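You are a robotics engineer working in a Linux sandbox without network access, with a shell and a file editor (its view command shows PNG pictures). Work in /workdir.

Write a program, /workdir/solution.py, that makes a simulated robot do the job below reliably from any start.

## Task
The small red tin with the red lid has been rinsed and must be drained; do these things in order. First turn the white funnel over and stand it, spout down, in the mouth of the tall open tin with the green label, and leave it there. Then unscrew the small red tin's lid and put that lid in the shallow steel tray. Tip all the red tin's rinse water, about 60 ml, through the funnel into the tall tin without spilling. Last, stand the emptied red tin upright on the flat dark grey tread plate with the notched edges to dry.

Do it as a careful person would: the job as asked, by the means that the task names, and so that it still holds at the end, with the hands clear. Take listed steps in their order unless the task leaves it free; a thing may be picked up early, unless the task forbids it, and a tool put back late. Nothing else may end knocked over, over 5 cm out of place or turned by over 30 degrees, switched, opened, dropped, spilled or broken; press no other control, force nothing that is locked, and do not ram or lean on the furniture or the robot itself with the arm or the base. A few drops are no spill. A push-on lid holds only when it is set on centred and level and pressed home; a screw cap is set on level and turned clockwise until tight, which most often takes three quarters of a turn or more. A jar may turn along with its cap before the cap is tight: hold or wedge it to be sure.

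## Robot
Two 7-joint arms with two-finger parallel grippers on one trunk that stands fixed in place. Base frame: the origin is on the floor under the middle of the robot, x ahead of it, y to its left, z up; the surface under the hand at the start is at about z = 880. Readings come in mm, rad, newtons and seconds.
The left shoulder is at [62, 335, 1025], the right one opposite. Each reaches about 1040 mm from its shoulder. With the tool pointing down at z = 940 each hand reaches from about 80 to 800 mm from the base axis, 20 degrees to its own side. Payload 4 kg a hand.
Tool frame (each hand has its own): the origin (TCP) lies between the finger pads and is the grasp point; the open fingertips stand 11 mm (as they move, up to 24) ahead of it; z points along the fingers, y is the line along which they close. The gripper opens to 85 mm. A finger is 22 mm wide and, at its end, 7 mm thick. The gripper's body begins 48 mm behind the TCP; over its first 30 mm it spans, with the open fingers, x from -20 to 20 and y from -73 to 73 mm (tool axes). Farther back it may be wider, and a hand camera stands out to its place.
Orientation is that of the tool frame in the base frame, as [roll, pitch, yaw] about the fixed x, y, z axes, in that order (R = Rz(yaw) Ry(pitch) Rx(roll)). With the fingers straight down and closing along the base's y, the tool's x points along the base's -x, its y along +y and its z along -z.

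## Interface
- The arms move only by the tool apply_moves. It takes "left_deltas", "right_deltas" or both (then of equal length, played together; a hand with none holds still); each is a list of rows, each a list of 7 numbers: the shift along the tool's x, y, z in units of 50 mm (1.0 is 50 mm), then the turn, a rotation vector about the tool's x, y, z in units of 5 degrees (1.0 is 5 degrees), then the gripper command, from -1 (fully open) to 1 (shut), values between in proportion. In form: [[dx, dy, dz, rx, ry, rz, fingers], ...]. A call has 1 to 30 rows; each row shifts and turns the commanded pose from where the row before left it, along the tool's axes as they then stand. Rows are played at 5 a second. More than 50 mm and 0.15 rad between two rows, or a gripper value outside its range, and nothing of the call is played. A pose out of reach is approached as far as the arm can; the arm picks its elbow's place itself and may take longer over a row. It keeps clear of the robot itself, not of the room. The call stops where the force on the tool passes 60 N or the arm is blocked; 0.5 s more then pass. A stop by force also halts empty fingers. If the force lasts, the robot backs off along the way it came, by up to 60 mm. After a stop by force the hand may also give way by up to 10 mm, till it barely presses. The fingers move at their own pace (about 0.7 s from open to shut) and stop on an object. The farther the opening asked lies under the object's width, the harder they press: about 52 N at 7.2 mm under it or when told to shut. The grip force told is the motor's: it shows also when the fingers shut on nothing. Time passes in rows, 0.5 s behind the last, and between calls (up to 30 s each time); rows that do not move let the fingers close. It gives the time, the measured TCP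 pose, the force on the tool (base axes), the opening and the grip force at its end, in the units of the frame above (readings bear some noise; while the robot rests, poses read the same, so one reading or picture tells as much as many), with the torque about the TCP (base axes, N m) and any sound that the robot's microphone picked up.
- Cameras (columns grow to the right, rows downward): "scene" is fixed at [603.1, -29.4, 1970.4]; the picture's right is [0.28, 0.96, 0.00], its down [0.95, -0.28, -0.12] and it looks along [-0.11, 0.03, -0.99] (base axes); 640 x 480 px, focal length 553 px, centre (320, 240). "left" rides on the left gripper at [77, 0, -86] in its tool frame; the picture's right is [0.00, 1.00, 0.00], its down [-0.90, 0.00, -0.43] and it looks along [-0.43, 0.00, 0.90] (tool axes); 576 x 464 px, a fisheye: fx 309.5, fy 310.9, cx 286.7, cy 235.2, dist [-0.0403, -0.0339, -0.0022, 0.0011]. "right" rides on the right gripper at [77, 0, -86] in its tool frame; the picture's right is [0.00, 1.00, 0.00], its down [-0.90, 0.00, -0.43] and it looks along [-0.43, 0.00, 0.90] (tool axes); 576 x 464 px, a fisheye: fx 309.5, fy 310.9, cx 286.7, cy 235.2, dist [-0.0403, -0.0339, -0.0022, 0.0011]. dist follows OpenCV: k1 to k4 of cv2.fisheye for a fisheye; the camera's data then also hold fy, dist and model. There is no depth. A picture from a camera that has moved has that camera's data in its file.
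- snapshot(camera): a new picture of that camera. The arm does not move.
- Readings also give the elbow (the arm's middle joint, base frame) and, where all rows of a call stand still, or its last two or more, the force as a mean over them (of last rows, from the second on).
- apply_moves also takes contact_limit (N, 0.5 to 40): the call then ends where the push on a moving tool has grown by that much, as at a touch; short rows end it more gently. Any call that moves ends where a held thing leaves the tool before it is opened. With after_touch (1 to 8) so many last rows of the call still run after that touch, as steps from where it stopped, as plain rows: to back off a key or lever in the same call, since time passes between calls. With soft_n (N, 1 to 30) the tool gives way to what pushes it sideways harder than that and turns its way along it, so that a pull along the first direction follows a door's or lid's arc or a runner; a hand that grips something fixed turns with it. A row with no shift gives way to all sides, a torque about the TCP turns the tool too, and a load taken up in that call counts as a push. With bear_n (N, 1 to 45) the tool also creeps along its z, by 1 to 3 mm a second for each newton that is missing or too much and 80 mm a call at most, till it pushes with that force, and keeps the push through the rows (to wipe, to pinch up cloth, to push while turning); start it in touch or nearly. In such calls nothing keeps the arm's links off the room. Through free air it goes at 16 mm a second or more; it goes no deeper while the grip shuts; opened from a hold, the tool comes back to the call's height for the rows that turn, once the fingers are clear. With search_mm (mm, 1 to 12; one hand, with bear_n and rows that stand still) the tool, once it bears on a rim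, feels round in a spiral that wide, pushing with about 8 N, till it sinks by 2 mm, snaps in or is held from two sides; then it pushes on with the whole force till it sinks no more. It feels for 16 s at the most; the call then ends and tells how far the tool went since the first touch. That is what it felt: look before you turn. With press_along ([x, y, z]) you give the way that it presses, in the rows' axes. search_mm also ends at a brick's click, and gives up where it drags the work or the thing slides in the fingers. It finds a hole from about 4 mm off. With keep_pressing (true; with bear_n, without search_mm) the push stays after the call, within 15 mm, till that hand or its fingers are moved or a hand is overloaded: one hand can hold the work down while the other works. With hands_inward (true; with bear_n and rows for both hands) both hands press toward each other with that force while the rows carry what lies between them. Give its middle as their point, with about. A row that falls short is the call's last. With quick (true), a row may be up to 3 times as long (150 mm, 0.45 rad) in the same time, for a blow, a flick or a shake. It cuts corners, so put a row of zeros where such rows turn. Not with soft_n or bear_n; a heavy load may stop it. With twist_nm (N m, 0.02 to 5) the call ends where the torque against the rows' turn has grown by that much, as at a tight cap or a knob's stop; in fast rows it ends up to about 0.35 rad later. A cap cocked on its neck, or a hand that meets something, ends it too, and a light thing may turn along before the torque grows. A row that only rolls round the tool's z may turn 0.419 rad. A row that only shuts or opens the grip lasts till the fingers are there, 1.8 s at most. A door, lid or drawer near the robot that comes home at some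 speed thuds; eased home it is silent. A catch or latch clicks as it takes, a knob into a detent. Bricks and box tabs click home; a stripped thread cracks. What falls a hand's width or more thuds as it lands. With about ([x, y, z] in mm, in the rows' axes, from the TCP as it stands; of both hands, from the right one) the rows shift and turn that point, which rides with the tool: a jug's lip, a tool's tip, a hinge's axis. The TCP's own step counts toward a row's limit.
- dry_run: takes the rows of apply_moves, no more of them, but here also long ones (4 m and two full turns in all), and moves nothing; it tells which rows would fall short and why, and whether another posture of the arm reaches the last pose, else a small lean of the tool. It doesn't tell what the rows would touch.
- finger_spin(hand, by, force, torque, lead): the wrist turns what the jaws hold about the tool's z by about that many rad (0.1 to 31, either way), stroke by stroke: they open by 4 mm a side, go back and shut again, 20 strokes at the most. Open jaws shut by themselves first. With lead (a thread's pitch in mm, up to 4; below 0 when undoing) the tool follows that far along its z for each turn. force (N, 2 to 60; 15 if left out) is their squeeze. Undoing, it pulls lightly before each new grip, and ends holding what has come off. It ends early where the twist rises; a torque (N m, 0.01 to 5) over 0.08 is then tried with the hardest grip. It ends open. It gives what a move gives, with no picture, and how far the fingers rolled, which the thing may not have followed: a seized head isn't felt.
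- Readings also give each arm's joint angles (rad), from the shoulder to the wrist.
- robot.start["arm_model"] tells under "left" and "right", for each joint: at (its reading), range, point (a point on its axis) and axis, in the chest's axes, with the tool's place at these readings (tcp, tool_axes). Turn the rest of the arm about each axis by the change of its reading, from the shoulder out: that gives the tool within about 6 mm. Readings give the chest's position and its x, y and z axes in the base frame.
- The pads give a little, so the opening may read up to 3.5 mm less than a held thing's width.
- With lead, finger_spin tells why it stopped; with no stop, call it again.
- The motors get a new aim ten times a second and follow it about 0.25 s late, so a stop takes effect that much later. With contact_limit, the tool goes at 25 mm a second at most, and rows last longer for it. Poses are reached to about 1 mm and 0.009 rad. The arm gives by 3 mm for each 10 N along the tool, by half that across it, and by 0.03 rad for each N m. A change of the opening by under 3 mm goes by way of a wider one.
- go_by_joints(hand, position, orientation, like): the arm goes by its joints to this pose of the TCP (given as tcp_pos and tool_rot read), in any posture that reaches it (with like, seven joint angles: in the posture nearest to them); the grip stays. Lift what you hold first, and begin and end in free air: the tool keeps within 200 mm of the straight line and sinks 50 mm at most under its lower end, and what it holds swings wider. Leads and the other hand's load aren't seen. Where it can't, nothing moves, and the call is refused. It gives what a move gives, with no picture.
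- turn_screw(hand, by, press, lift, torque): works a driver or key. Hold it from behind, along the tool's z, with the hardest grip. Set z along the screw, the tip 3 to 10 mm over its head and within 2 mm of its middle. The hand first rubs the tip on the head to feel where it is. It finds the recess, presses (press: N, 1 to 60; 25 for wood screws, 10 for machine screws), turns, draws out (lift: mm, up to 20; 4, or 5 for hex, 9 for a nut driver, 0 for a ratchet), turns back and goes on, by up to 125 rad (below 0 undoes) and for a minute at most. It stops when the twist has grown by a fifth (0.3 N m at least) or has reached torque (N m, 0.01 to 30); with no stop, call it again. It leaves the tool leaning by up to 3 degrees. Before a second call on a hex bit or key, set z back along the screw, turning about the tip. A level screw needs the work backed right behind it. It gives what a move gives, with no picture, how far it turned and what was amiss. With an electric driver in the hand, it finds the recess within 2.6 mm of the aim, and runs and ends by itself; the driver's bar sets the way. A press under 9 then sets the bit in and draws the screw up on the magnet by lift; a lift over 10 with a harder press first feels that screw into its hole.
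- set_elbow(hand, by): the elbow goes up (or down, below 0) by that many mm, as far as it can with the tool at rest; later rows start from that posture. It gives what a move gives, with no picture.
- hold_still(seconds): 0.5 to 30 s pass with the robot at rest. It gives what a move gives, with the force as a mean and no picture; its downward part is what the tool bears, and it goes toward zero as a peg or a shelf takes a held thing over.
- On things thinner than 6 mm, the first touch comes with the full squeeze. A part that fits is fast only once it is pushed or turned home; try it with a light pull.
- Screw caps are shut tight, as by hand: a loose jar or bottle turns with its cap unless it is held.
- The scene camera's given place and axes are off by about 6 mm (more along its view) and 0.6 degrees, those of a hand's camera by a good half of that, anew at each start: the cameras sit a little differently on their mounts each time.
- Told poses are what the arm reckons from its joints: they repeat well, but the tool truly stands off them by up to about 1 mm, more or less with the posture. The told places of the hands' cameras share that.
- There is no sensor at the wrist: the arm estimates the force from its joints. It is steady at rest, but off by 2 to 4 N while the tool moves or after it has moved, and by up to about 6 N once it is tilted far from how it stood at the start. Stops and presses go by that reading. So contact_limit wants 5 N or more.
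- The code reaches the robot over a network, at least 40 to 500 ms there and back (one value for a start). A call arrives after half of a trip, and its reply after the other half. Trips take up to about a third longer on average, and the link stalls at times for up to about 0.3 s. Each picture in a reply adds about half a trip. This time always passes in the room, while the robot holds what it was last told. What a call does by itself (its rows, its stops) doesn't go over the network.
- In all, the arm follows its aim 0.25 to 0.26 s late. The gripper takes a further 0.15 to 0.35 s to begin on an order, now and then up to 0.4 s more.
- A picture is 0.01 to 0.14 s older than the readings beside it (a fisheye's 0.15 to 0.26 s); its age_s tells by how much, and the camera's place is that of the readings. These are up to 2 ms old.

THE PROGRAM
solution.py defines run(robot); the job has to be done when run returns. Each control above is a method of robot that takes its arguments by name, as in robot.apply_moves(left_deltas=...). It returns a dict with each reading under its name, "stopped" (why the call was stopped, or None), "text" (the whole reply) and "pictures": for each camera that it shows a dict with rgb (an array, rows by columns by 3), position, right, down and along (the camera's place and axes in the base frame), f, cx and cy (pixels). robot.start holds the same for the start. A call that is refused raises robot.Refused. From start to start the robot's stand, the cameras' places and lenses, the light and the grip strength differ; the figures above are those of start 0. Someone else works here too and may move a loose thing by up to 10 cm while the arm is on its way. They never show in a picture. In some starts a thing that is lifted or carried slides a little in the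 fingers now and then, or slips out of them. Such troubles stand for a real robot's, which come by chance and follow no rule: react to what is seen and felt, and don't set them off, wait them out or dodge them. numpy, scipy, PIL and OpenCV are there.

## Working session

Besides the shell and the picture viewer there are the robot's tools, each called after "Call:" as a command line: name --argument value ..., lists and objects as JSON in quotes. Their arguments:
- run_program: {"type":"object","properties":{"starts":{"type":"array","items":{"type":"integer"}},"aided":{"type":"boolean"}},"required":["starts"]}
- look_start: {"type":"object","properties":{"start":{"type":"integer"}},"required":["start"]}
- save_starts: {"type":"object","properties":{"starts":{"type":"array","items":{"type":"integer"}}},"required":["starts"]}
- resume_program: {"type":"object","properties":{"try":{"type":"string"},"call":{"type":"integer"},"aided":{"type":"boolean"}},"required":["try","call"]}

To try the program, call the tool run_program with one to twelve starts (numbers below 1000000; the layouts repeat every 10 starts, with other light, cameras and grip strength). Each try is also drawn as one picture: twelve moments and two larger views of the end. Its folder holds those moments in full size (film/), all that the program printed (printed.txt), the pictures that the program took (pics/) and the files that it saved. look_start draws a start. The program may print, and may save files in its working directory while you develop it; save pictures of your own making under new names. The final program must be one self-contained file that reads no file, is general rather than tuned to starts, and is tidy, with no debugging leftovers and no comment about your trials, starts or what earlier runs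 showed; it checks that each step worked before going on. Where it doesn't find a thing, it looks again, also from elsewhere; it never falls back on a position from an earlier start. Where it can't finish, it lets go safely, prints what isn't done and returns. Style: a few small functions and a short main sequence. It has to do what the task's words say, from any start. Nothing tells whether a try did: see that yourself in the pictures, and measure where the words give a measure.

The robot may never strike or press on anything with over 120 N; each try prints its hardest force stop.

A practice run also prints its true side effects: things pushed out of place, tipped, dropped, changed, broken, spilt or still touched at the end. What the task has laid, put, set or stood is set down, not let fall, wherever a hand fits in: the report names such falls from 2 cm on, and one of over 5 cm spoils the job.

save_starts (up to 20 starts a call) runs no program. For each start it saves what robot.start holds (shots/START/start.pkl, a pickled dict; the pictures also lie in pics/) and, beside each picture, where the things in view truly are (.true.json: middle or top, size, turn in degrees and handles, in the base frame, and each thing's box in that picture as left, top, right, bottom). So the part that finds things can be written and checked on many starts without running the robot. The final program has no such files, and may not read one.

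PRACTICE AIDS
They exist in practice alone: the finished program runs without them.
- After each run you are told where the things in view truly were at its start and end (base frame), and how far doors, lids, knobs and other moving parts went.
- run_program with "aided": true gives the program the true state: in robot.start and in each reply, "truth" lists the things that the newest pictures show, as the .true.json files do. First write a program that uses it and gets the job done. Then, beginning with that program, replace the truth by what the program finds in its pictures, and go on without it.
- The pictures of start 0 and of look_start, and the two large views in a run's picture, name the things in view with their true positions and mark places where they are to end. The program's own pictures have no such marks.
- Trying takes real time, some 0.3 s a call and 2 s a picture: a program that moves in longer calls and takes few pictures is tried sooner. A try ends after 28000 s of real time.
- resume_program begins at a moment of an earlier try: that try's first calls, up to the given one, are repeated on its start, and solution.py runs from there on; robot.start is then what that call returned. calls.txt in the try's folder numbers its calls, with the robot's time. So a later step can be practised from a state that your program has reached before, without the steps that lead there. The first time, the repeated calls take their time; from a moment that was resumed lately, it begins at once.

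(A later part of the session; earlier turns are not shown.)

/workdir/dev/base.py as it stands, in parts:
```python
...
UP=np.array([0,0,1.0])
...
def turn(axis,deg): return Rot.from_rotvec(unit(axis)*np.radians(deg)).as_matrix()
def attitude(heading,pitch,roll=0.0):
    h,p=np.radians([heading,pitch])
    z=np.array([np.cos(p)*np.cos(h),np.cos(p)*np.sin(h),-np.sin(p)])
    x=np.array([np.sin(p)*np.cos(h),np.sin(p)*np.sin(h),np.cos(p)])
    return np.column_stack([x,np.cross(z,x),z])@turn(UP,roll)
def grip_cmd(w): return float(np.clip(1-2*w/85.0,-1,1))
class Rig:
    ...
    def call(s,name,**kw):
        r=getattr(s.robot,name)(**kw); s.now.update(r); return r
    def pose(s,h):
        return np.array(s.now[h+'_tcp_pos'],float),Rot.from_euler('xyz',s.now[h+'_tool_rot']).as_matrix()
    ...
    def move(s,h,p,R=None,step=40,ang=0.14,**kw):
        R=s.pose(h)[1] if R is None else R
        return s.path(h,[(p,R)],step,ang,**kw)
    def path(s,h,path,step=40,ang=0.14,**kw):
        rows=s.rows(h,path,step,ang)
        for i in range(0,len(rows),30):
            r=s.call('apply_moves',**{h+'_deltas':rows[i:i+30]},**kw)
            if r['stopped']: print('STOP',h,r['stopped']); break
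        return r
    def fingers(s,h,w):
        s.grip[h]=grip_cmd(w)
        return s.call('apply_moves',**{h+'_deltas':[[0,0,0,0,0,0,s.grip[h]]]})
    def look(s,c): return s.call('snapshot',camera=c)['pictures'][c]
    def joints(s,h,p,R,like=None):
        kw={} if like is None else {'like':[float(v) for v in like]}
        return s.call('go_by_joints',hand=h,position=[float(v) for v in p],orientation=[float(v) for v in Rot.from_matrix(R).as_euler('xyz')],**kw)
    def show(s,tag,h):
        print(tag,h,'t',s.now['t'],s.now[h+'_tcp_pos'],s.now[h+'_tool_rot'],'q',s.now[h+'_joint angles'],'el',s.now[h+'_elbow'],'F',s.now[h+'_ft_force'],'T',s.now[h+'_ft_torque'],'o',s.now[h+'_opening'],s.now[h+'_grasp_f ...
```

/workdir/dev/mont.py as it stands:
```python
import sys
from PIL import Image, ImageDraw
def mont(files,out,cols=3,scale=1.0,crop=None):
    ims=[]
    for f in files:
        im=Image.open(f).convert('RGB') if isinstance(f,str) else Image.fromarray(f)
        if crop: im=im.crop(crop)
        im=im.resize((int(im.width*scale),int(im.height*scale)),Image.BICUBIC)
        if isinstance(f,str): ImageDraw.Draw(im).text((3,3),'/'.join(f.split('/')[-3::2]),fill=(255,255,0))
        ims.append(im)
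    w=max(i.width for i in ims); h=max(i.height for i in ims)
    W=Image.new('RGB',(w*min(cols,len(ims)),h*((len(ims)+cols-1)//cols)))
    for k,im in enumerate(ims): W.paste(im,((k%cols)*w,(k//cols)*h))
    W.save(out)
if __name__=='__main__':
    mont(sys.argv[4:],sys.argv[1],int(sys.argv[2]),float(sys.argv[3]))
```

View /tmp/m.png

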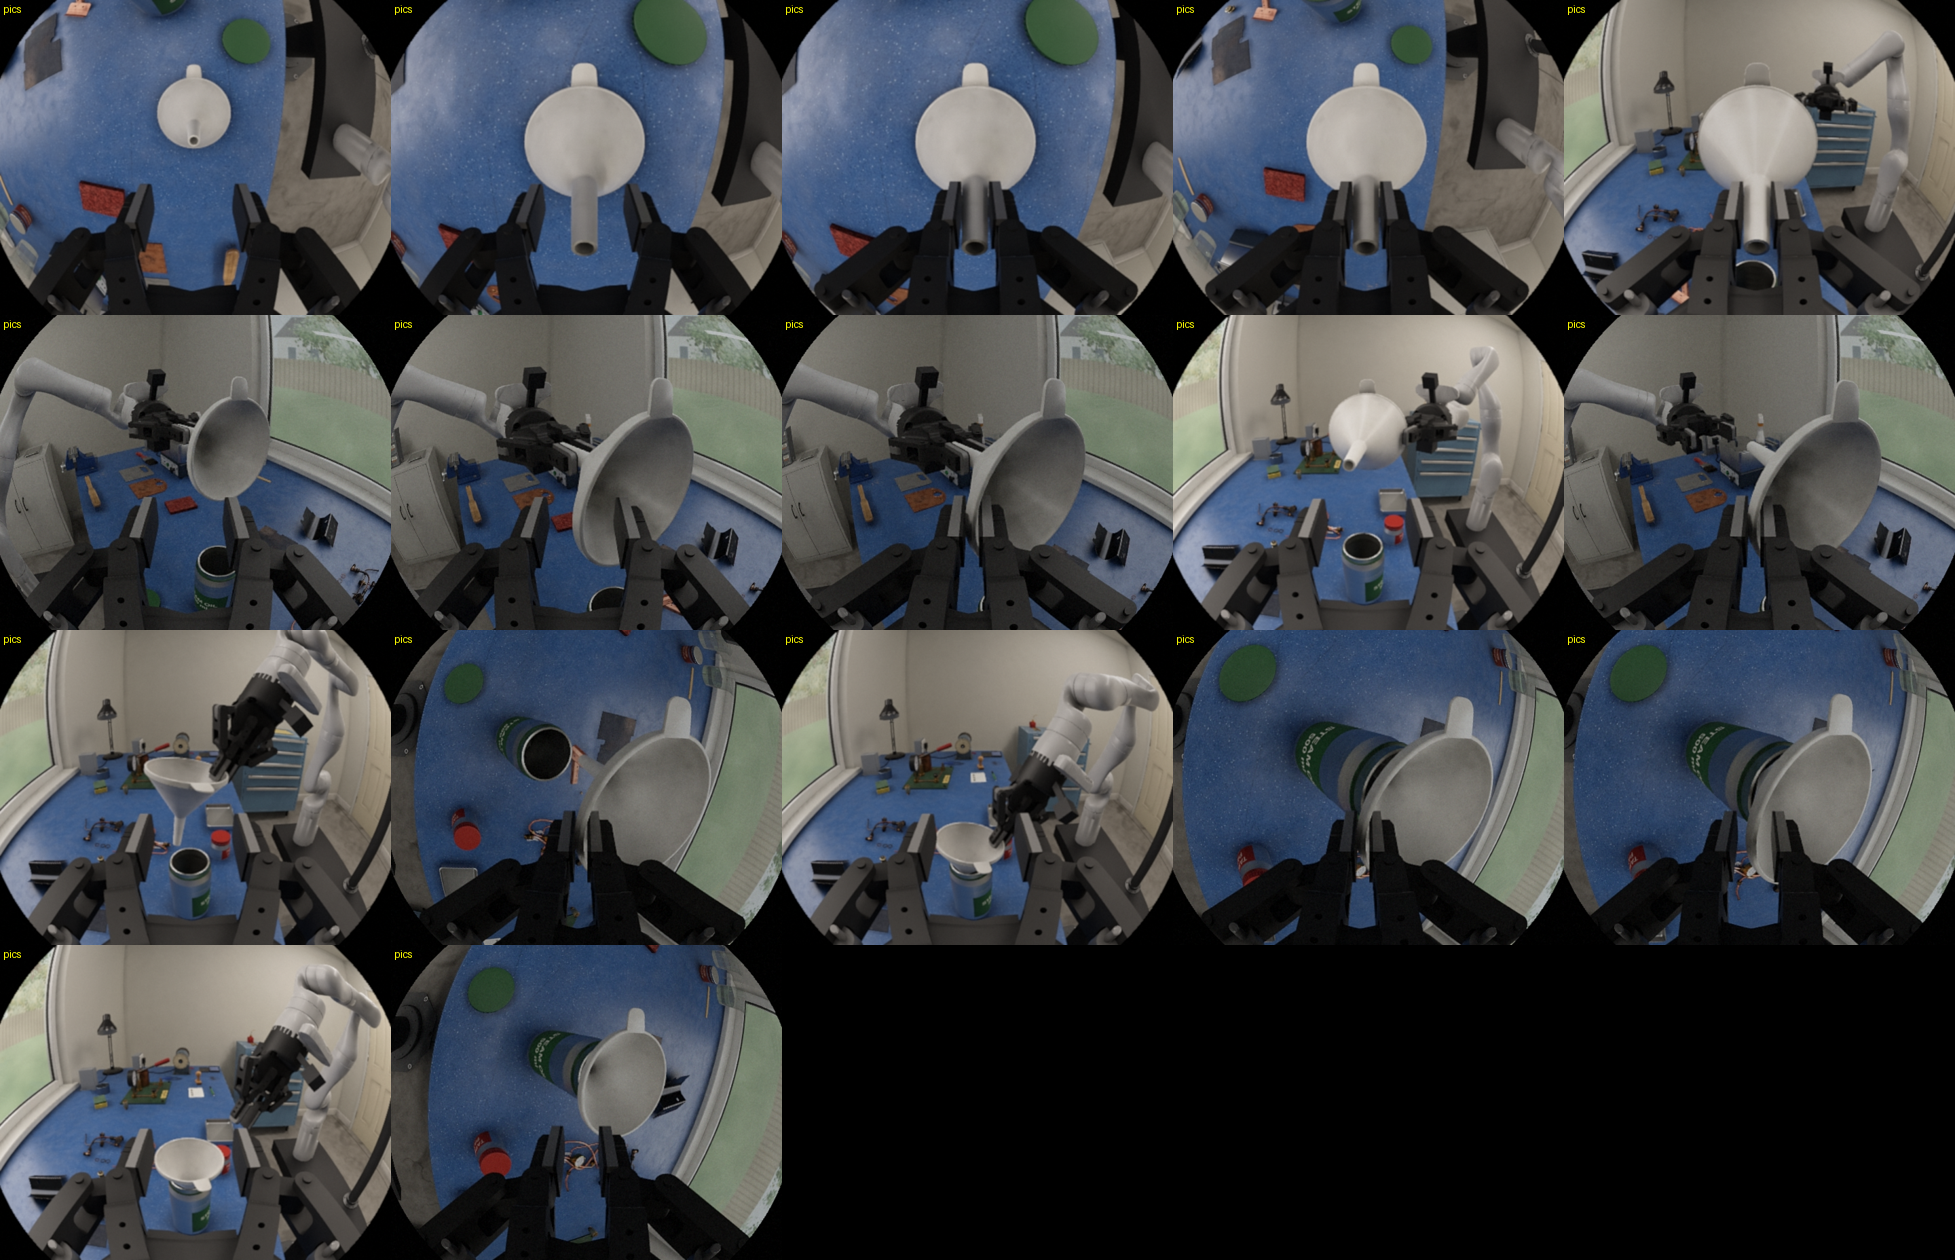

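```bash
cd /workdir/dev; cat > e3.py <<'EOF'
def truth(r,name):
    return [(t['centre'],t.get('yaw'),t.get('tilt'),{k:v for k,v in t.items() if k not in('name','centre','yaw','tilt','size','box','foot_top_z')}) for t in r['truth'] if t['name']==name and t.get('size',[0])[0]!=76]
def extra(r): print({k:v for k,v in r.items() if not k.startswith(('left_','right_','chest','truth','pictures','text'))}, r['text'][:r['text'].find('t: ')][:400])
def run(robot):
    g=Rig(robot); g.grip['right']=grip_cmd(20)
    c=np.array([470,-130,0.])
    g.move('right',[450,-200,1250])
    g.grip['right']=-1
    g.joints('right',[450,-330,1250],attitude(-90,90),[0.64,0.43,0.28,1.6,-0.13,1.13,-1.9]); g.show('r','right')
    R=attitude(-40,22); f=attitude(-40,0)[:,2]; p=c+[0,0,910]-6*f
    g.joints('left',p+[0,0,290]-10*f,R,[1.03,0.4,0.19,2.0,-0.05,-0.5,-0.13]); g.show('l','left')
    g.fingers('left',85)
    g.move('left',p+[0,0,100]-10*f); g.show('l','left'); g.look('left')
    g.move('left',p-10*f,step=20); g.move('left',p,step=10); g.show('l','left'); g.look('left')
    g.fingers('left',0); g.show('l','left'); g.look('left')
    g.move('right',c+[0,0,1120]); g.look('right')
    g.fingers('right',70)
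    g.move('right',c+[0,0,963],step=20); g.show('r','right'); g.look('right'); g.look('left')
    r=g.call('finger_spin',hand='right',by=-1.4,force=40,torque=3,lead=-3); extra(r); g.show('r','right'); g.show('l','left')
    r=g.call('snapshot',camera='left'); print(truth(r,'lid'),truth(r,'tapping paste tin'))
    g.move('right',g.pose('right')[0],attitude(-90,90),ang=0.14); g.show('r','right')
    r=g.call('finger_spin',hand='right',by=-9,force=40,torque=3,lead=-3); extra(r); g.show('r','right'); g.show('l','left')
    r=g.call('snapshot',camera='left'); print(truth(r,'lid'),truth(r,'tapping paste tin'))
EOF
cat base.py e3.py > ../solution.py
```

```text
(no output)
```

Call:
resume_program --try "003_start0" --call 35 --aided true

```text
start 0: the program ran to its end; ended at 120 s after 22 calls; force stops 0; side effects: tapping paste is still touched; tapping paste/cap is still touched; picture: runs/004_start0/film.png
truly, at the start (base frame, mm): funnel middle [500.0, 240.0, 942.0], turned -90.0 degrees; steam oil tin middle [550.0, 50.0, 959.0], turned -90.0 degrees; tapping paste tin middle [470.0, -130.0, 914.0], turned -90.0 degrees; tread plate middle [801.0, 93.0, 883.0], turned -90.0 degrees; lid middle [470.0, -130.0, 946.0], turned -90.0 degrees; lid middle [420.0, 130.0, 885.0], turned -90.0 degrees; steel parts tray middle [450.0, -320.0, 891.0], turned -90.0 degrees
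truly, at the end (base frame, mm): funnel middle [549.0, 60.0, 1019.0], turned 108.0 degrees; steam oil tin middle [550.0, 50.0, 959.0], turned -90.0 degrees; tapping paste tin middle [472.0, -133.0, 914.0], turned -85.0 degrees; tread plate middle [801.0, 93.0, 883.0], turned -90.0 degrees; lid middle [472.0, -133.0, 949.0], turned 119.0 degrees; union nut on the gauge pipe middle [633.0, -156.0, 886.0], turned -89.0 degrees; steel parts tray middle [450.0, -320.0, 891.0], turned -90.0 degrees; pressure gauge middle [702.0, -167.0, 890.0], turned -89.0 degrees; union nut on the bent pipe middle [675.0, -214.0, 885.0], turned -90.0 degrees; thick copper pipe middle [694.0, -145.0, 887.0], turned -90.0 degrees; thin copper pipe middle [720.0, -151.0, 882.0], turned -90.0 degrees; lid middle [420.0, 130.0, 885.0], turned -90.0 degrees; copper channel middle [707.0, -3.0, 884.0], turned -90.0 degrees; bent copper pipe middle [710.0, -233.0, 887.0], turned -90.0 degrees; copper trough middle [706.0, 36.0, 885.0], turned -90.0 degrees; small brass nut middle [745.0, -51.0, 882.0], turned -90.0 degrees
truly, parts that move: valve adjuster turns from -180 (shut) to 180 (open) degrees: 0 at the start, 0 to 0 on the way, -0 at the end; valve adjuster turns from -180 (shut) to 180 (open) degrees: 0 at the start, 0 to 0 on the way, 0 at the end; valve adjuster turns from -180 (shut) to 180 (open) degrees: -0 at the start, -0 to -0 on the way, -0 at the end
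r right t 63.9 [450.0, -329.8, 1249.9] [-3.141, 0.002, -1.569] q [0.049, 0.244, 0.084, 0.913, -0.024, 1.986, -1.546] el [162.0, -330.1, 1433.1] F [-0.3, 0.8, 0.8] T [-0.28, -0.01, 0.04] o 20.7 0.1
l left t 72.0 [457.6, -120.0, 1199.8] [3.14, -1.185, -0.697] q [2.197, 0.185, 1.424, 1.943, -0.33, -0.007, 0.131] el [20.1, 256.1, 1437.0] F [0.0, 0.7, -2.2] T [-0.22, -0.17, -0.06] o 50.1 0.0
l left t 75.2 [458.8, -119.6, 1009.4] [3.14, -1.187, -0.695] q [1.508, 0.506, 0.712, 2.255, -0.04, -0.668, -0.328] el [80.0, 123.0, 1391.0] F [0.3, 0.3, 0.5] T [0.05, 0.12, 0.01] o 84.9 0.1
l left t 77.8 [465.3, -125.6, 909.2] [3.142, -1.185, -0.696] q [1.407, 0.813, 0.609, 2.274, -0.077, -0.96, -0.452] el [116.8, 26.9, 1311.1] F [0.5, 0.9, -1.1] T [-0.1, -0.04, -0.04] o 84.9 0.0
l left t 80.2 [465.1, -125.6, 909.9] [3.14, -1.185, -0.695] q [1.407, 0.813, 0.609, 2.274, -0.077, -0.962, -0.452] el [116.8, 26.9, 1311.1] F [0.8, 0.3, -1.1] T [-0.05, -0.09, 0.07] o 54.9 51.1
r right t 86.2 [470.5, -130.8, 963.0] [3.138, 0.002, -1.572] q [0.429, 0.426, -0.026, 1.592, 0.009, 1.127, -2.028] el [219.8, -263.0, 1408.0] F [0.0, 0.7, 0.8] T [-0.36, 0.07, 0.21] o 70.5 0.1
{'stopped': None, 't': 94.3, 'fingers rolled': -1.396, 'strokes': 2} 
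r right t 94.3 [473.3, -130.5, 964.4] [-3.142, 0.002, -0.171] q [0.295, 0.443, -0.223, 1.574, 0.103, 1.138, -0.712] el [233.0, -283.0, 1406.0] F [1.2, 1.5, -0.2] T [-0.37, 0.19, -0.07] o 65.1 0.1
l left t 94.3 [465.1, -125.7, 909.8] [3.14, -1.187, -0.695] q [1.407, 0.813, 0.609, 2.274, -0.077, -0.962, -0.452] el [116.8, 26.9, 1311.1] F [-0.4, -0.2, -0.4] T [0.17, -0.02, 0.12] o 54.0 48.3
[([472.0, -131.0, 947.0], -9.0, 0, {})] [([472.0, -131.0, 914.0], -84.0, 0, {})]
r right t 97.2 [473.5, -130.5, 964.4] [-3.14, 0.002, -1.571] q [0.52, 0.426, 0.106, 1.587, -0.049, 1.131, -1.97] el [214.1, -248.0, 1407.9] F [1.1, 0.9, 0.1] T [-0.15, 0.26, -0.04] o 69.9 0.1
{'stopped': 'the grip shut on nothing', 't': 119.9, 'fingers rolled': -2.112, 'strokes': 2} 
r right t 119.9 [489.7, -98.7, 966.9] [3.14, 0.052, 1.066] q [0.244, 0.564, -0.442, 1.412, 0.265, 1.271, 0.349] el [276.9, -281.9, 1382.1] F [0.3, 2.9, 0.4] T [-0.08, -0.05, 0.08] o 0.0 37.5
l left t 119.9 [464.5, -127.2, 910.4] [-3.134, -1.187, -0.709] q [1.405, 0.812, 0.607, 2.272, -0.072, -0.962, -0.447] el [117.1, 28.0, 1312.1] F [-0.8, -4.0, -0.2] T [0.06, -0.11, 0.17] o 54.0 50.3
[([472.0, -133.0, 949.0], 119.0, 1, {})] [([472.0, -133.0, 914.0], -85.0, 1, {})]
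```

View /workdir/runs/004_start0/film.png

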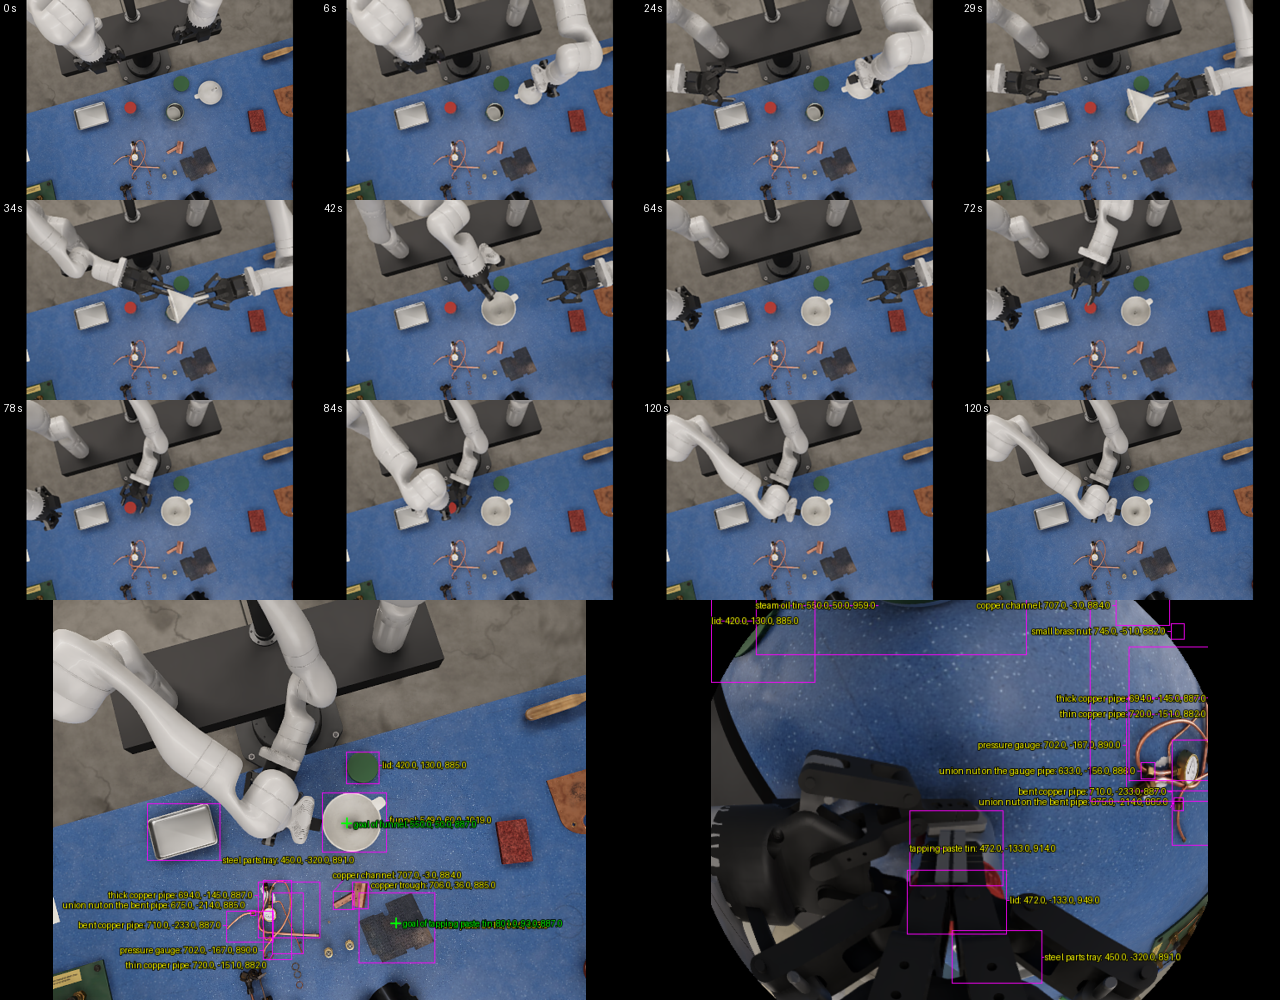

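```bash
cd /workdir/dev; tail -8 ../runs/004_start0/calls.txt; python3 - <<'EOF'
s=open('e3.py').read()
s=s[:s.index('def run')]+'''def run(robot):
    g=Rig(robot); g.grip['right']=grip_cmd(66); g.grip['left']=1
    for k in range(8):
        g.move('right',g.pose('right')[0],attitude(-85,90),ang=0.14)
        r=g.call('finger_spin',hand='right',by=-1.4,force=40,torque=3,lead=-4); extra(r); print(r['right_tcp_pos'],r['right_tool_rot'],r['right_ft_force'],r['right_opening'],r['left_ft_force'])
        s=g.call('snapshot',camera='left'); print(truth(s,'lid'),truth(s,'tapping paste tin'))
        if r['right_opening']<56: break
'''
open('e4.py','w').write(s)
EOF
cat base.py e4.py > ../solution.py
```

```text
50 86.2 s apply_moves
51 86.3 s snapshot
52 86.5 s snapshot
53 94.3 s finger_spin
54 94.4 s snapshot
55 97.2 s apply_moves
56 119.9 s finger_spin
57 120.1 s snapshot
```

Call:
resume_program --try "004_start0" --call 54 --aided true

```text
start 0: the program ran to its end; ended at 181 s after 24 calls; force stops 0; side effects: tapping paste is still touched; picture: runs/005_start0/film.png
truly, at the start (base frame, mm): funnel middle [500.0, 240.0, 942.0], turned -90.0 degrees; steam oil tin middle [550.0, 50.0, 959.0], turned -90.0 degrees; tapping paste tin middle [470.0, -130.0, 914.0], turned -90.0 degrees; tread plate middle [801.0, 93.0, 883.0], turned -90.0 degrees; lid middle [470.0, -130.0, 946.0], turned -90.0 degrees; lid middle [420.0, 130.0, 885.0], turned -90.0 degrees; steel parts tray middle [450.0, -320.0, 891.0], turned -90.0 degrees
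truly, at the end (base frame, mm): funnel middle [549.0, 60.0, 1019.0], turned 108.0 degrees; steam oil tin middle [550.0, 50.0, 959.0], turned -90.0 degrees; tapping paste tin middle [470.0, -129.0, 914.0], turned -85.0 degrees; tread plate middle [801.0, 93.0, 883.0], turned -90.0 degrees; lid middle [470.0, -129.0, 950.0], turned -87.0 degrees; union nut on the gauge pipe middle [633.0, -156.0, 886.0], turned -89.0 degrees; steel parts tray middle [450.0, -320.0, 891.0], turned -90.0 degrees; union nut on the bent pipe middle [675.0, -214.0, 885.0], turned -90.0 degrees; pressure gauge middle [702.0, -167.0, 890.0], turned -89.0 degrees; thick copper pipe middle [694.0, -145.0, 887.0], turned -90.0 degrees; thin copper pipe middle [720.0, -151.0, 882.0], turned -90.0 degrees; lid middle [420.0, 130.0, 885.0], turned -90.0 degrees; bent copper pipe middle [710.0, -233.0, 887.0], turned -90.0 degrees; copper channel middle [707.0, -3.0, 884.0], turned -90.0 degrees; copper trough middle [706.0, 36.0, 885.0], turned -90.0 degrees; copper washer middle [778.0, -202.0, 881.0], turned -90.0 degrees
truly, parts that move: valve adjuster turns from -180 (shut) to 180 (open) degrees: 0 at the start, 0 to 0 on the way, -0 at the end
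{'stopped': None, 't': 106.0, 'fingers rolled': -1.396, 'strokes': 2} 
[470.6, -129.8, 965.7] [3.135, -0.002, -0.084] [1.3, 1.7, -1.8] 65.1 [1.5, 0.3, -0.6]
[([470.0, -129.0, 948.0], 71.0, 0, {})] [([470.0, -129.0, 914.0], -85.0, 0, {})]
{'stopped': None, 't': 116.3, 'fingers rolled': -1.396, 'strokes': 2} 
[470.6, -129.2, 966.2] [-3.136, 0.004, -0.084] [1.1, 1.3, 0.2] 65.1 [-0.7, -0.6, -1.0]
[([470.0, -129.0, 949.0], 151.0, 0, {})] [([470.0, -129.0, 914.0], -85.0, 0, {})]
{'stopped': None, 't': 126.8, 'fingers rolled': -1.396, 'strokes': 2} 
[469.8, -129.0, 967.5] [3.137, -0.004, -0.079] [0.4, -0.1, 0.5] 65.1 [0.2, -0.2, -0.9]
[([469.0, -129.0, 950.0], -129.0, 0, {})] [([470.0, -129.0, 914.0], -85.0, 0, {})]
{'stopped': None, 't': 137.8, 'fingers rolled': -1.396, 'strokes': 2} 
[470.0, -128.9, 968.1] [-3.134, 0.002, -0.089] [0.3, 0.8, -1.1] 65.7 [0.8, 0.4, -0.9]
[([470.0, -129.0, 950.0], -49.0, 0, {})] [([470.0, -129.0, 914.0], -85.0, 0, {})]
{'stopped': None, 't': 148.4, 'fingers rolled': -1.396, 'strokes': 2} 
[470.4, -129.2, 968.6] [3.138, -0.004, -0.084] [1.1, 1.4, 0.0] 65.7 [0.9, 1.5, -0.9]
[([470.0, -129.0, 950.0], 32.0, 0, {})] [([470.0, -129.0, 914.0], -85.0, 0, {})]
{'stopped': None, 't': 159.0, 'fingers rolled': -1.396, 'strokes': 2} 
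[470.1, -129.1, 970.2] [-3.141, 0.002, -0.084] [0.5, 0.6, -1.7] 65.7 [-0.5, 1.9, 0.0]
[([470.0, -129.0, 950.0], 113.0, 0, {})] [([470.0, -129.0, 914.0], -85.0, 0, {})]
{'stopped': None, 't': 169.9, 'fingers rolled': -1.396, 'strokes': 2} 
[470.2, -129.2, 970.5] [3.14, 0.002, -0.084] [0.2, 2.1, 1.1] 65.1 [-0.7, -0.8, -1.6]
[([470.0, -129.0, 950.0], -168.0, 0, {})] [([470.0, -129.0, 914.0], -85.0, 0, {})]
{'stopped': None, 't': 180.7, 'fingers rolled': -1.396, 'strokes': 2} 
[470.3, -129.2, 971.7] [3.14, -0.002, -0.084] [-0.2, 1.3, 0.7] 64.8 [0.9, 0.3, -2.4]
[([470.0, -129.0, 950.0], -87.0, 0, {})] [([470.0, -129.0, 914.0], -85.0, 0, {})]
```

```bash
cd /workdir/dev; python3 - <<'EOF'
s=open('e3.py').read()
s=s[:s.index('def run')]+'''def run(robot):
    g=Rig(robot); g.grip['right']=grip_cmd(66); g.grip['left']=1
    c=np.array([470.5,-130,964.])
    def st(tag,r):
        s=g.call('snapshot',camera='left'); print(tag,r['stopped'],r['t'],r['right_tcp_pos'],r['right_ft_force'],r['right_ft_torque'],r['right_opening'],r['left_ft_force'],truth(s,'lid'),truth(s,'tapping paste tin'))
    for k in range(6):
        g.move('right',c,attitude(-85,90),ang=0.14)
        r=g.fingers('right',0)
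        c[2]+=1
        r=g.move('right',c,attitude(-5,90),ang=0.1); st('turn',r)
        r=g.move('right',c+[0,0,10],step=2,contact_limit=8); st('pull',r)
        if not r['stopped']: break
        g.move('right',c)
        g.fingers('right',66)
    g.move('right',c+[0,0,110],step=20); g.look('right'); g.look('left')
    g.move('right',[450,-320,1050],attitude(0,90)); g.look('right')
    g.move('right',[450,-320,920],step=30)
    r=g.move('right',[450,-320,895],step=3,contact_limit=6); st('tray',r)
    g.fingers('right',64); g.move('right',[450,-320,1100]); r=g.call('snapshot',camera='right'); print(truth(r,'lid'))
    g.move('right',[520,-200,1230],attitude(60,40))
    p,R=g.pose('left'); base=R.T@(np.array([470,-130,880.])-p); axis=R.T@UP
    g.move('left',p+[0,0,30],step=10); g.look('left')
    g.move('left',p+[0,0,230],step=20); g.show('up','left')
    h=-60; f=attitude(h,0)[:,2]; l=np.cross(UP,f); R0=attitude(h,22)
    lip=base+68*axis+24*R0.T@l
    def pose(t):
        Q=turn(f,-t)@R0; z=1082+np.interp(t,[0,50],[90,55])
        return np.array([550,50,z])-8*l-Q@lip,Q
    g.path('left',[pose(0)],step=20,ang=0.07); g.show('over','left'); g.look('right')
    for ts in (range(5,50,5),range(50,72,2),range(72,92,2),range(92,112,2),range(112,132,2)):
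        g.path('left',[pose(t) for t in ts]); r=g.call('snapshot',camera='right'); print(ts,truth(r,'tapping paste tin'),truth(r,'funnel'),g.now['left_ft_force'])
    g.call('hold_still',seconds=3); g.show('poured','left'); g.look('right'); g.look('left')
    g.path('left',[pose(t) for t in range(125,-1,-5)])
    R1=attitude(-45,22); q=np.array([801,93,885])-R1@base
    g.path('left',[(q+[0,0,240],R1),(q+[0,0,100],R1)]); g.look('left')
    g.move('left',q+[0,0,12],step=20)
    r=g.move('left',q-[0,0,8],step=2,contact_limit=6); print(q); g.show('set','left')
    g.fingers('left',85); g.move('left',q+[0,0,150]-20*R1[:,2],step=20); g.look('left')
'''
open('e5.py','w').write(s)
EOF
cat base.py e5.py > ../solution.py
```

```text
(no output)
```

Call:
resume_program --try "004_start0" --call 54 --aided true

```text
start 0: the program ran to its end; ended at 189 s after 60 calls; force stops 0; side effects: none; picture: runs/006_start0/film.png
truly, at the start (base frame, mm): funnel middle [500.0, 240.0, 942.0], turned -90.0 degrees; steam oil tin middle [550.0, 50.0, 959.0], turned -90.0 degrees; tapping paste tin middle [470.0, -130.0, 914.0], turned -90.0 degrees; tread plate middle [801.0, 93.0, 883.0], turned -90.0 degrees; lid middle [470.0, -130.0, 946.0], turned -90.0 degrees; lid middle [420.0, 130.0, 885.0], turned -90.0 degrees; steel parts tray middle [450.0, -320.0, 891.0], turned -90.0 degrees
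truly, at the end (base frame, mm): funnel middle [549.0, 60.0, 1019.0], turned 108.0 degrees; steam oil tin middle [550.0, 50.0, 959.0], turned -90.0 degrees; tapping paste tin middle [800.0, 95.0, 918.0], turned -90.0 degrees; tread plate middle [801.0, 93.0, 883.0], turned -90.0 degrees; valve adjuster middle [806.0, -20.0, 909.0], turned to 0.0 degrees (shut -180.0, open 180.0); copper trough middle [706.0, 36.0, 885.0], turned -90.0 degrees; safety valve middle [806.0, -20.0, 894.0], turned -90.0 degrees; copper channel middle [707.0, -3.0, 884.0], turned -90.0 degrees; valve adjuster middle [808.0, -70.0, 909.0], turned to -0.0 degrees (shut -180.0, open 180.0); safety valve middle [808.0, -70.0, 894.0], turned -90.0 degrees; bent black panel middle [997.0, 22.0, 903.0], turned -90.0 degrees; thin copper pipe middle [720.0, -151.0, 882.0], turned -90.0 degrees; copper washer middle [820.0, -152.0, 881.0], turned -90.0 degrees; copper washer middle [838.0, -153.0, 881.0], turned -90.0 degrees; copper washer middle [861.0, -155.0, 881.0], turned -90.0 degrees; thick copper pipe middle [694.0, -145.0, 887.0], turned -90.0 degrees
truly, parts that move: valve adjuster turns from -180 (shut) to 180 (open) degrees: 0 at the start, 0 to 0 on the way, 0 at the end; valve adjuster turns from -180 (shut) to 180 (open) degrees: 0 at the start, 0 to 0 on the way, 0 at the end; valve adjuster turns from -180 (shut) to 180 (open) degrees: -0 at the start, -0 to -0 on the way, -0 at the end
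30.6, 970.4] [0.5, 1.3, -1.1] [-0.36, 0.14, -0.11] 52.5 [-0.1, -0.4, -1.3] [([470.0, -131.0, 956.0], 151.0, 0, {})] [([470.0, -131.0, 921.0], -85.0, 0, {})]
turn None 127.9 [469.9, -130.1, 966.4] [0.6, -0.3, 0.6] [-0.19, 0.25, 0.11] 52.5 [1.3, 1.5, -3.7] [([471.0, -130.0, 956.0], -129.0, 0, {})] [([470.0, -131.0, 920.0], -85.0, 0, {})]
pull None 130.0 [470.8, -129.5, 976.8] [0.2, -0.2, -0.9] [-0.12, -0.01, -0.13] 52.5 [0.8, 0.6, -1.9] [([472.0, -129.0, 966.0], -129.0, 0, {})] [([470.0, -131.0, 920.0], -85.0, 0, {})]
STOP right stopped in row 8 (right hand): the force on the tool changed by as much as was asked; the commanded pose now lies on the row's line, as far along as the tool got
tray stopped in row 8 (right hand): the force on the tool changed by as much as was asked; the commanded pose now lies on the row's line, as far along as the tool got 138.2 [450.5, -319.3, 904.6] [0.7, 0.2, 1.4] [-0.11, 0.28, 0.09] 52.5 [-0.4, -0.2, -2.0] [([451.0, -320.0, 894.0], -126.0, 0, {})] [([470.0, -131.0, 920.0], -85.0, 0, {})]
[([452.0, -318.0, 889.0], -126.0, 0, {})]
up left t 149.0 [464.8, -128.2, 1147.1] [3.121, -1.194, -0.676] q [1.82, 0.239, 1.03, 2.032, -0.105, -0.195, -0.134] el [41.8, 226.1, 1431.9] F [-0.1, 0.4, -2.2] T [0.08, -0.05, -0.06] o 53.7 47.5
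over left t 151.9 [519.2, 38.5, 1139.6] [-3.14, -1.19, -1.047] q [0.49, 0.154, 0.41, 2.059, 1.504, -0.902, -1.054] el [122.1, 303.8, 1439.9] F [-1.1, 0.2, -2.0] T [-0.12, -0.12, 0.27] o 53.7 47.4
range(5, 50, 5) [([508.0, 30.0, 1137.0], -94.0, 45, {})] [([549.0, 60.0, 1019.0], 108.0, 178, {})] [-1.3, -0.3, -1.1]
range(50, 72, 2) [([509.0, 30.0, 1149.0], -76.0, 70, {})] [([549.0, 60.0, 1019.0], 108.0, 178, {})] [-0.2, 0.8, -1.7]
range(72, 92, 2) [([515.0, 34.0, 1161.0], -57.0, 90, {})] [([549.0, 60.0, 1019.0], 108.0, 178, {})] [-0.9, 1.1, -2.4]
range(92, 112, 2) [([524.0, 38.0, 1171.0], -39.0, 110, {})] [([549.0, 60.0, 1019.0], 108.0, 178, {})] [-0.3, 1.3, -0.6]
range(112, 132, 2) [([535.0, 46.0, 1175.0], -26.0, 130, {})] [([549.0, 60.0, 1019.0], 108.0, 178, {})] [-1.1, 1.3, -1.6]
poured left t 170.2 [533.0, 46.5, 1176.4] [1.272, 0.639, 0.044] q [0.068, 0.607, 0.133, 1.981, 1.248, -1.738, -2.801] el [300.0, 318.8, 1370.0] F [-0.8, 1.2, -2.1] T [-0.05, -0.01, 0.28] o 53.7 45.9
[796.66195716  95.40723536 921.43167032]
set left t 184.2 [797.0, 95.2, 918.0] [-3.138, -1.187, -0.789] q [0.236, 0.939, 0.307, 1.538, 1.051, -0.927, -0.782] el [393.2, 256.1, 1271.9] F [-1.9, -0.4, 4.1] T [0.13, 0.09, 0.23] o 53.7 45.8
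```

```bash
cd /workdir/runs/006_start0; head -9 printed.txt | cut -c1-420; ls pics/*.png | tr '\n' ' '; python3 /workdir/dev/mont.py /tmp/m.png 4 0.8 $(ls pics/*.png | tail -n 16)
```

```text
turn None 103.6 [470.4, -130.3, 964.1] [2.4, 2.7, -0.4] [-0.16, 0.21, 0.08] 52.5 [-1.3, -3.2, -0.9] [([469.0, -130.0, 948.0], 71.0, 0, {})] [([469.0, -130.0, 914.0], -85.0, 0, {})]
STOP right stopped in row 4 (right hand): the force on the tool changed by as much as was asked; the commanded pose now lies on the row's line, as far along as the tool got
pull stopped in row 4 (right hand): the force on the tool changed by as much as was asked; the commanded pose now lies on the row's line, as far along as the tool got 105.3 [471.0, -129.9, 966.5] [1.6, 1.9, -2.9] [-0.3, 0.3, 0.01] 52.5 [0.7, -0.6, -0.7] [([470.0, -130.0, 951.0], 71.0, 0, {})] [([470.0, -130.0, 917.0], -85.0, 0, {})]
turn None 115.7 [470.7, -130.2, 966.2] [0.0, 0.5, -1.1] [0.1, -0.24, -0.03] 52.5 [-1.4, -1.2, -2.7] [([470.0, -130.0, 952.0], 151.0, 0, {})] [([470.0, -130.0, 917.0], -85.0, 0, {})]
STOP right stopped in row 5 (right hand): the force on the tool changed by as much as was asked; the commanded pose now lies on the row's line, as far along as the tool got
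pull stopped in row 5 (right hand): the force on the tool changed by as much as was asked; the commanded pose now lies on the row's line, as far along as the tool got 117.7 [470.7, -130.6, 970.4] [0.5, 1.3, -1.1] [-0.36, 0.14, -0.11] 52.5 [-0.1, -0.4, -1.3] [([470.0, -131.0, 956.0], 151.0, 0, {})] [([470.0, -131.0, 921.0], -85.0, 0, {})]
turn None 127.9 [469.9, -130.1, 966.4] [0.6, -0.3, 0.6] [-0.19, 0.25, 0.11] 52.5 [1.3, 1.5, -3.7] [([471.0, -130.0, 956.0], -129.0, 0, {})] [([470.0, -131.0, 920.0], -85.0, 0, {})]
pull None 130.0 [470.8, -129.5, 976.8] [0.2, -0.2, -0.9] [-0.12, -0.01, -0.13] 52.5 [0.8, 0.6, -1.9] [([472.0, -129.0, 966.0], -129.0, 0, {})] [([470.0, -131.0, 920.0], -85.0, 0, {})]
STOP right stopped in row 8 (right hand): the force on the tool changed by as much as was asked; the commanded pose now lies on the row's line, as far along as the tool got
pics/070_left.png pics/075_left.png pics/077_left.png pics/084_left.png pics/087_left.png pics/094_left.png pics/096_left.png pics/099_right.png pics/100_left.png pics/102_right.png pics/105_left.png pics/109_right.png pics/112_left.png pics/116_right.png pics/118_right.png pics/121_right.png pics/123_right.png pics/125_right.png pics/128_right.png pics/130_right.png pics/131_left.png pics/135_left.png pics/141_left.png 
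```

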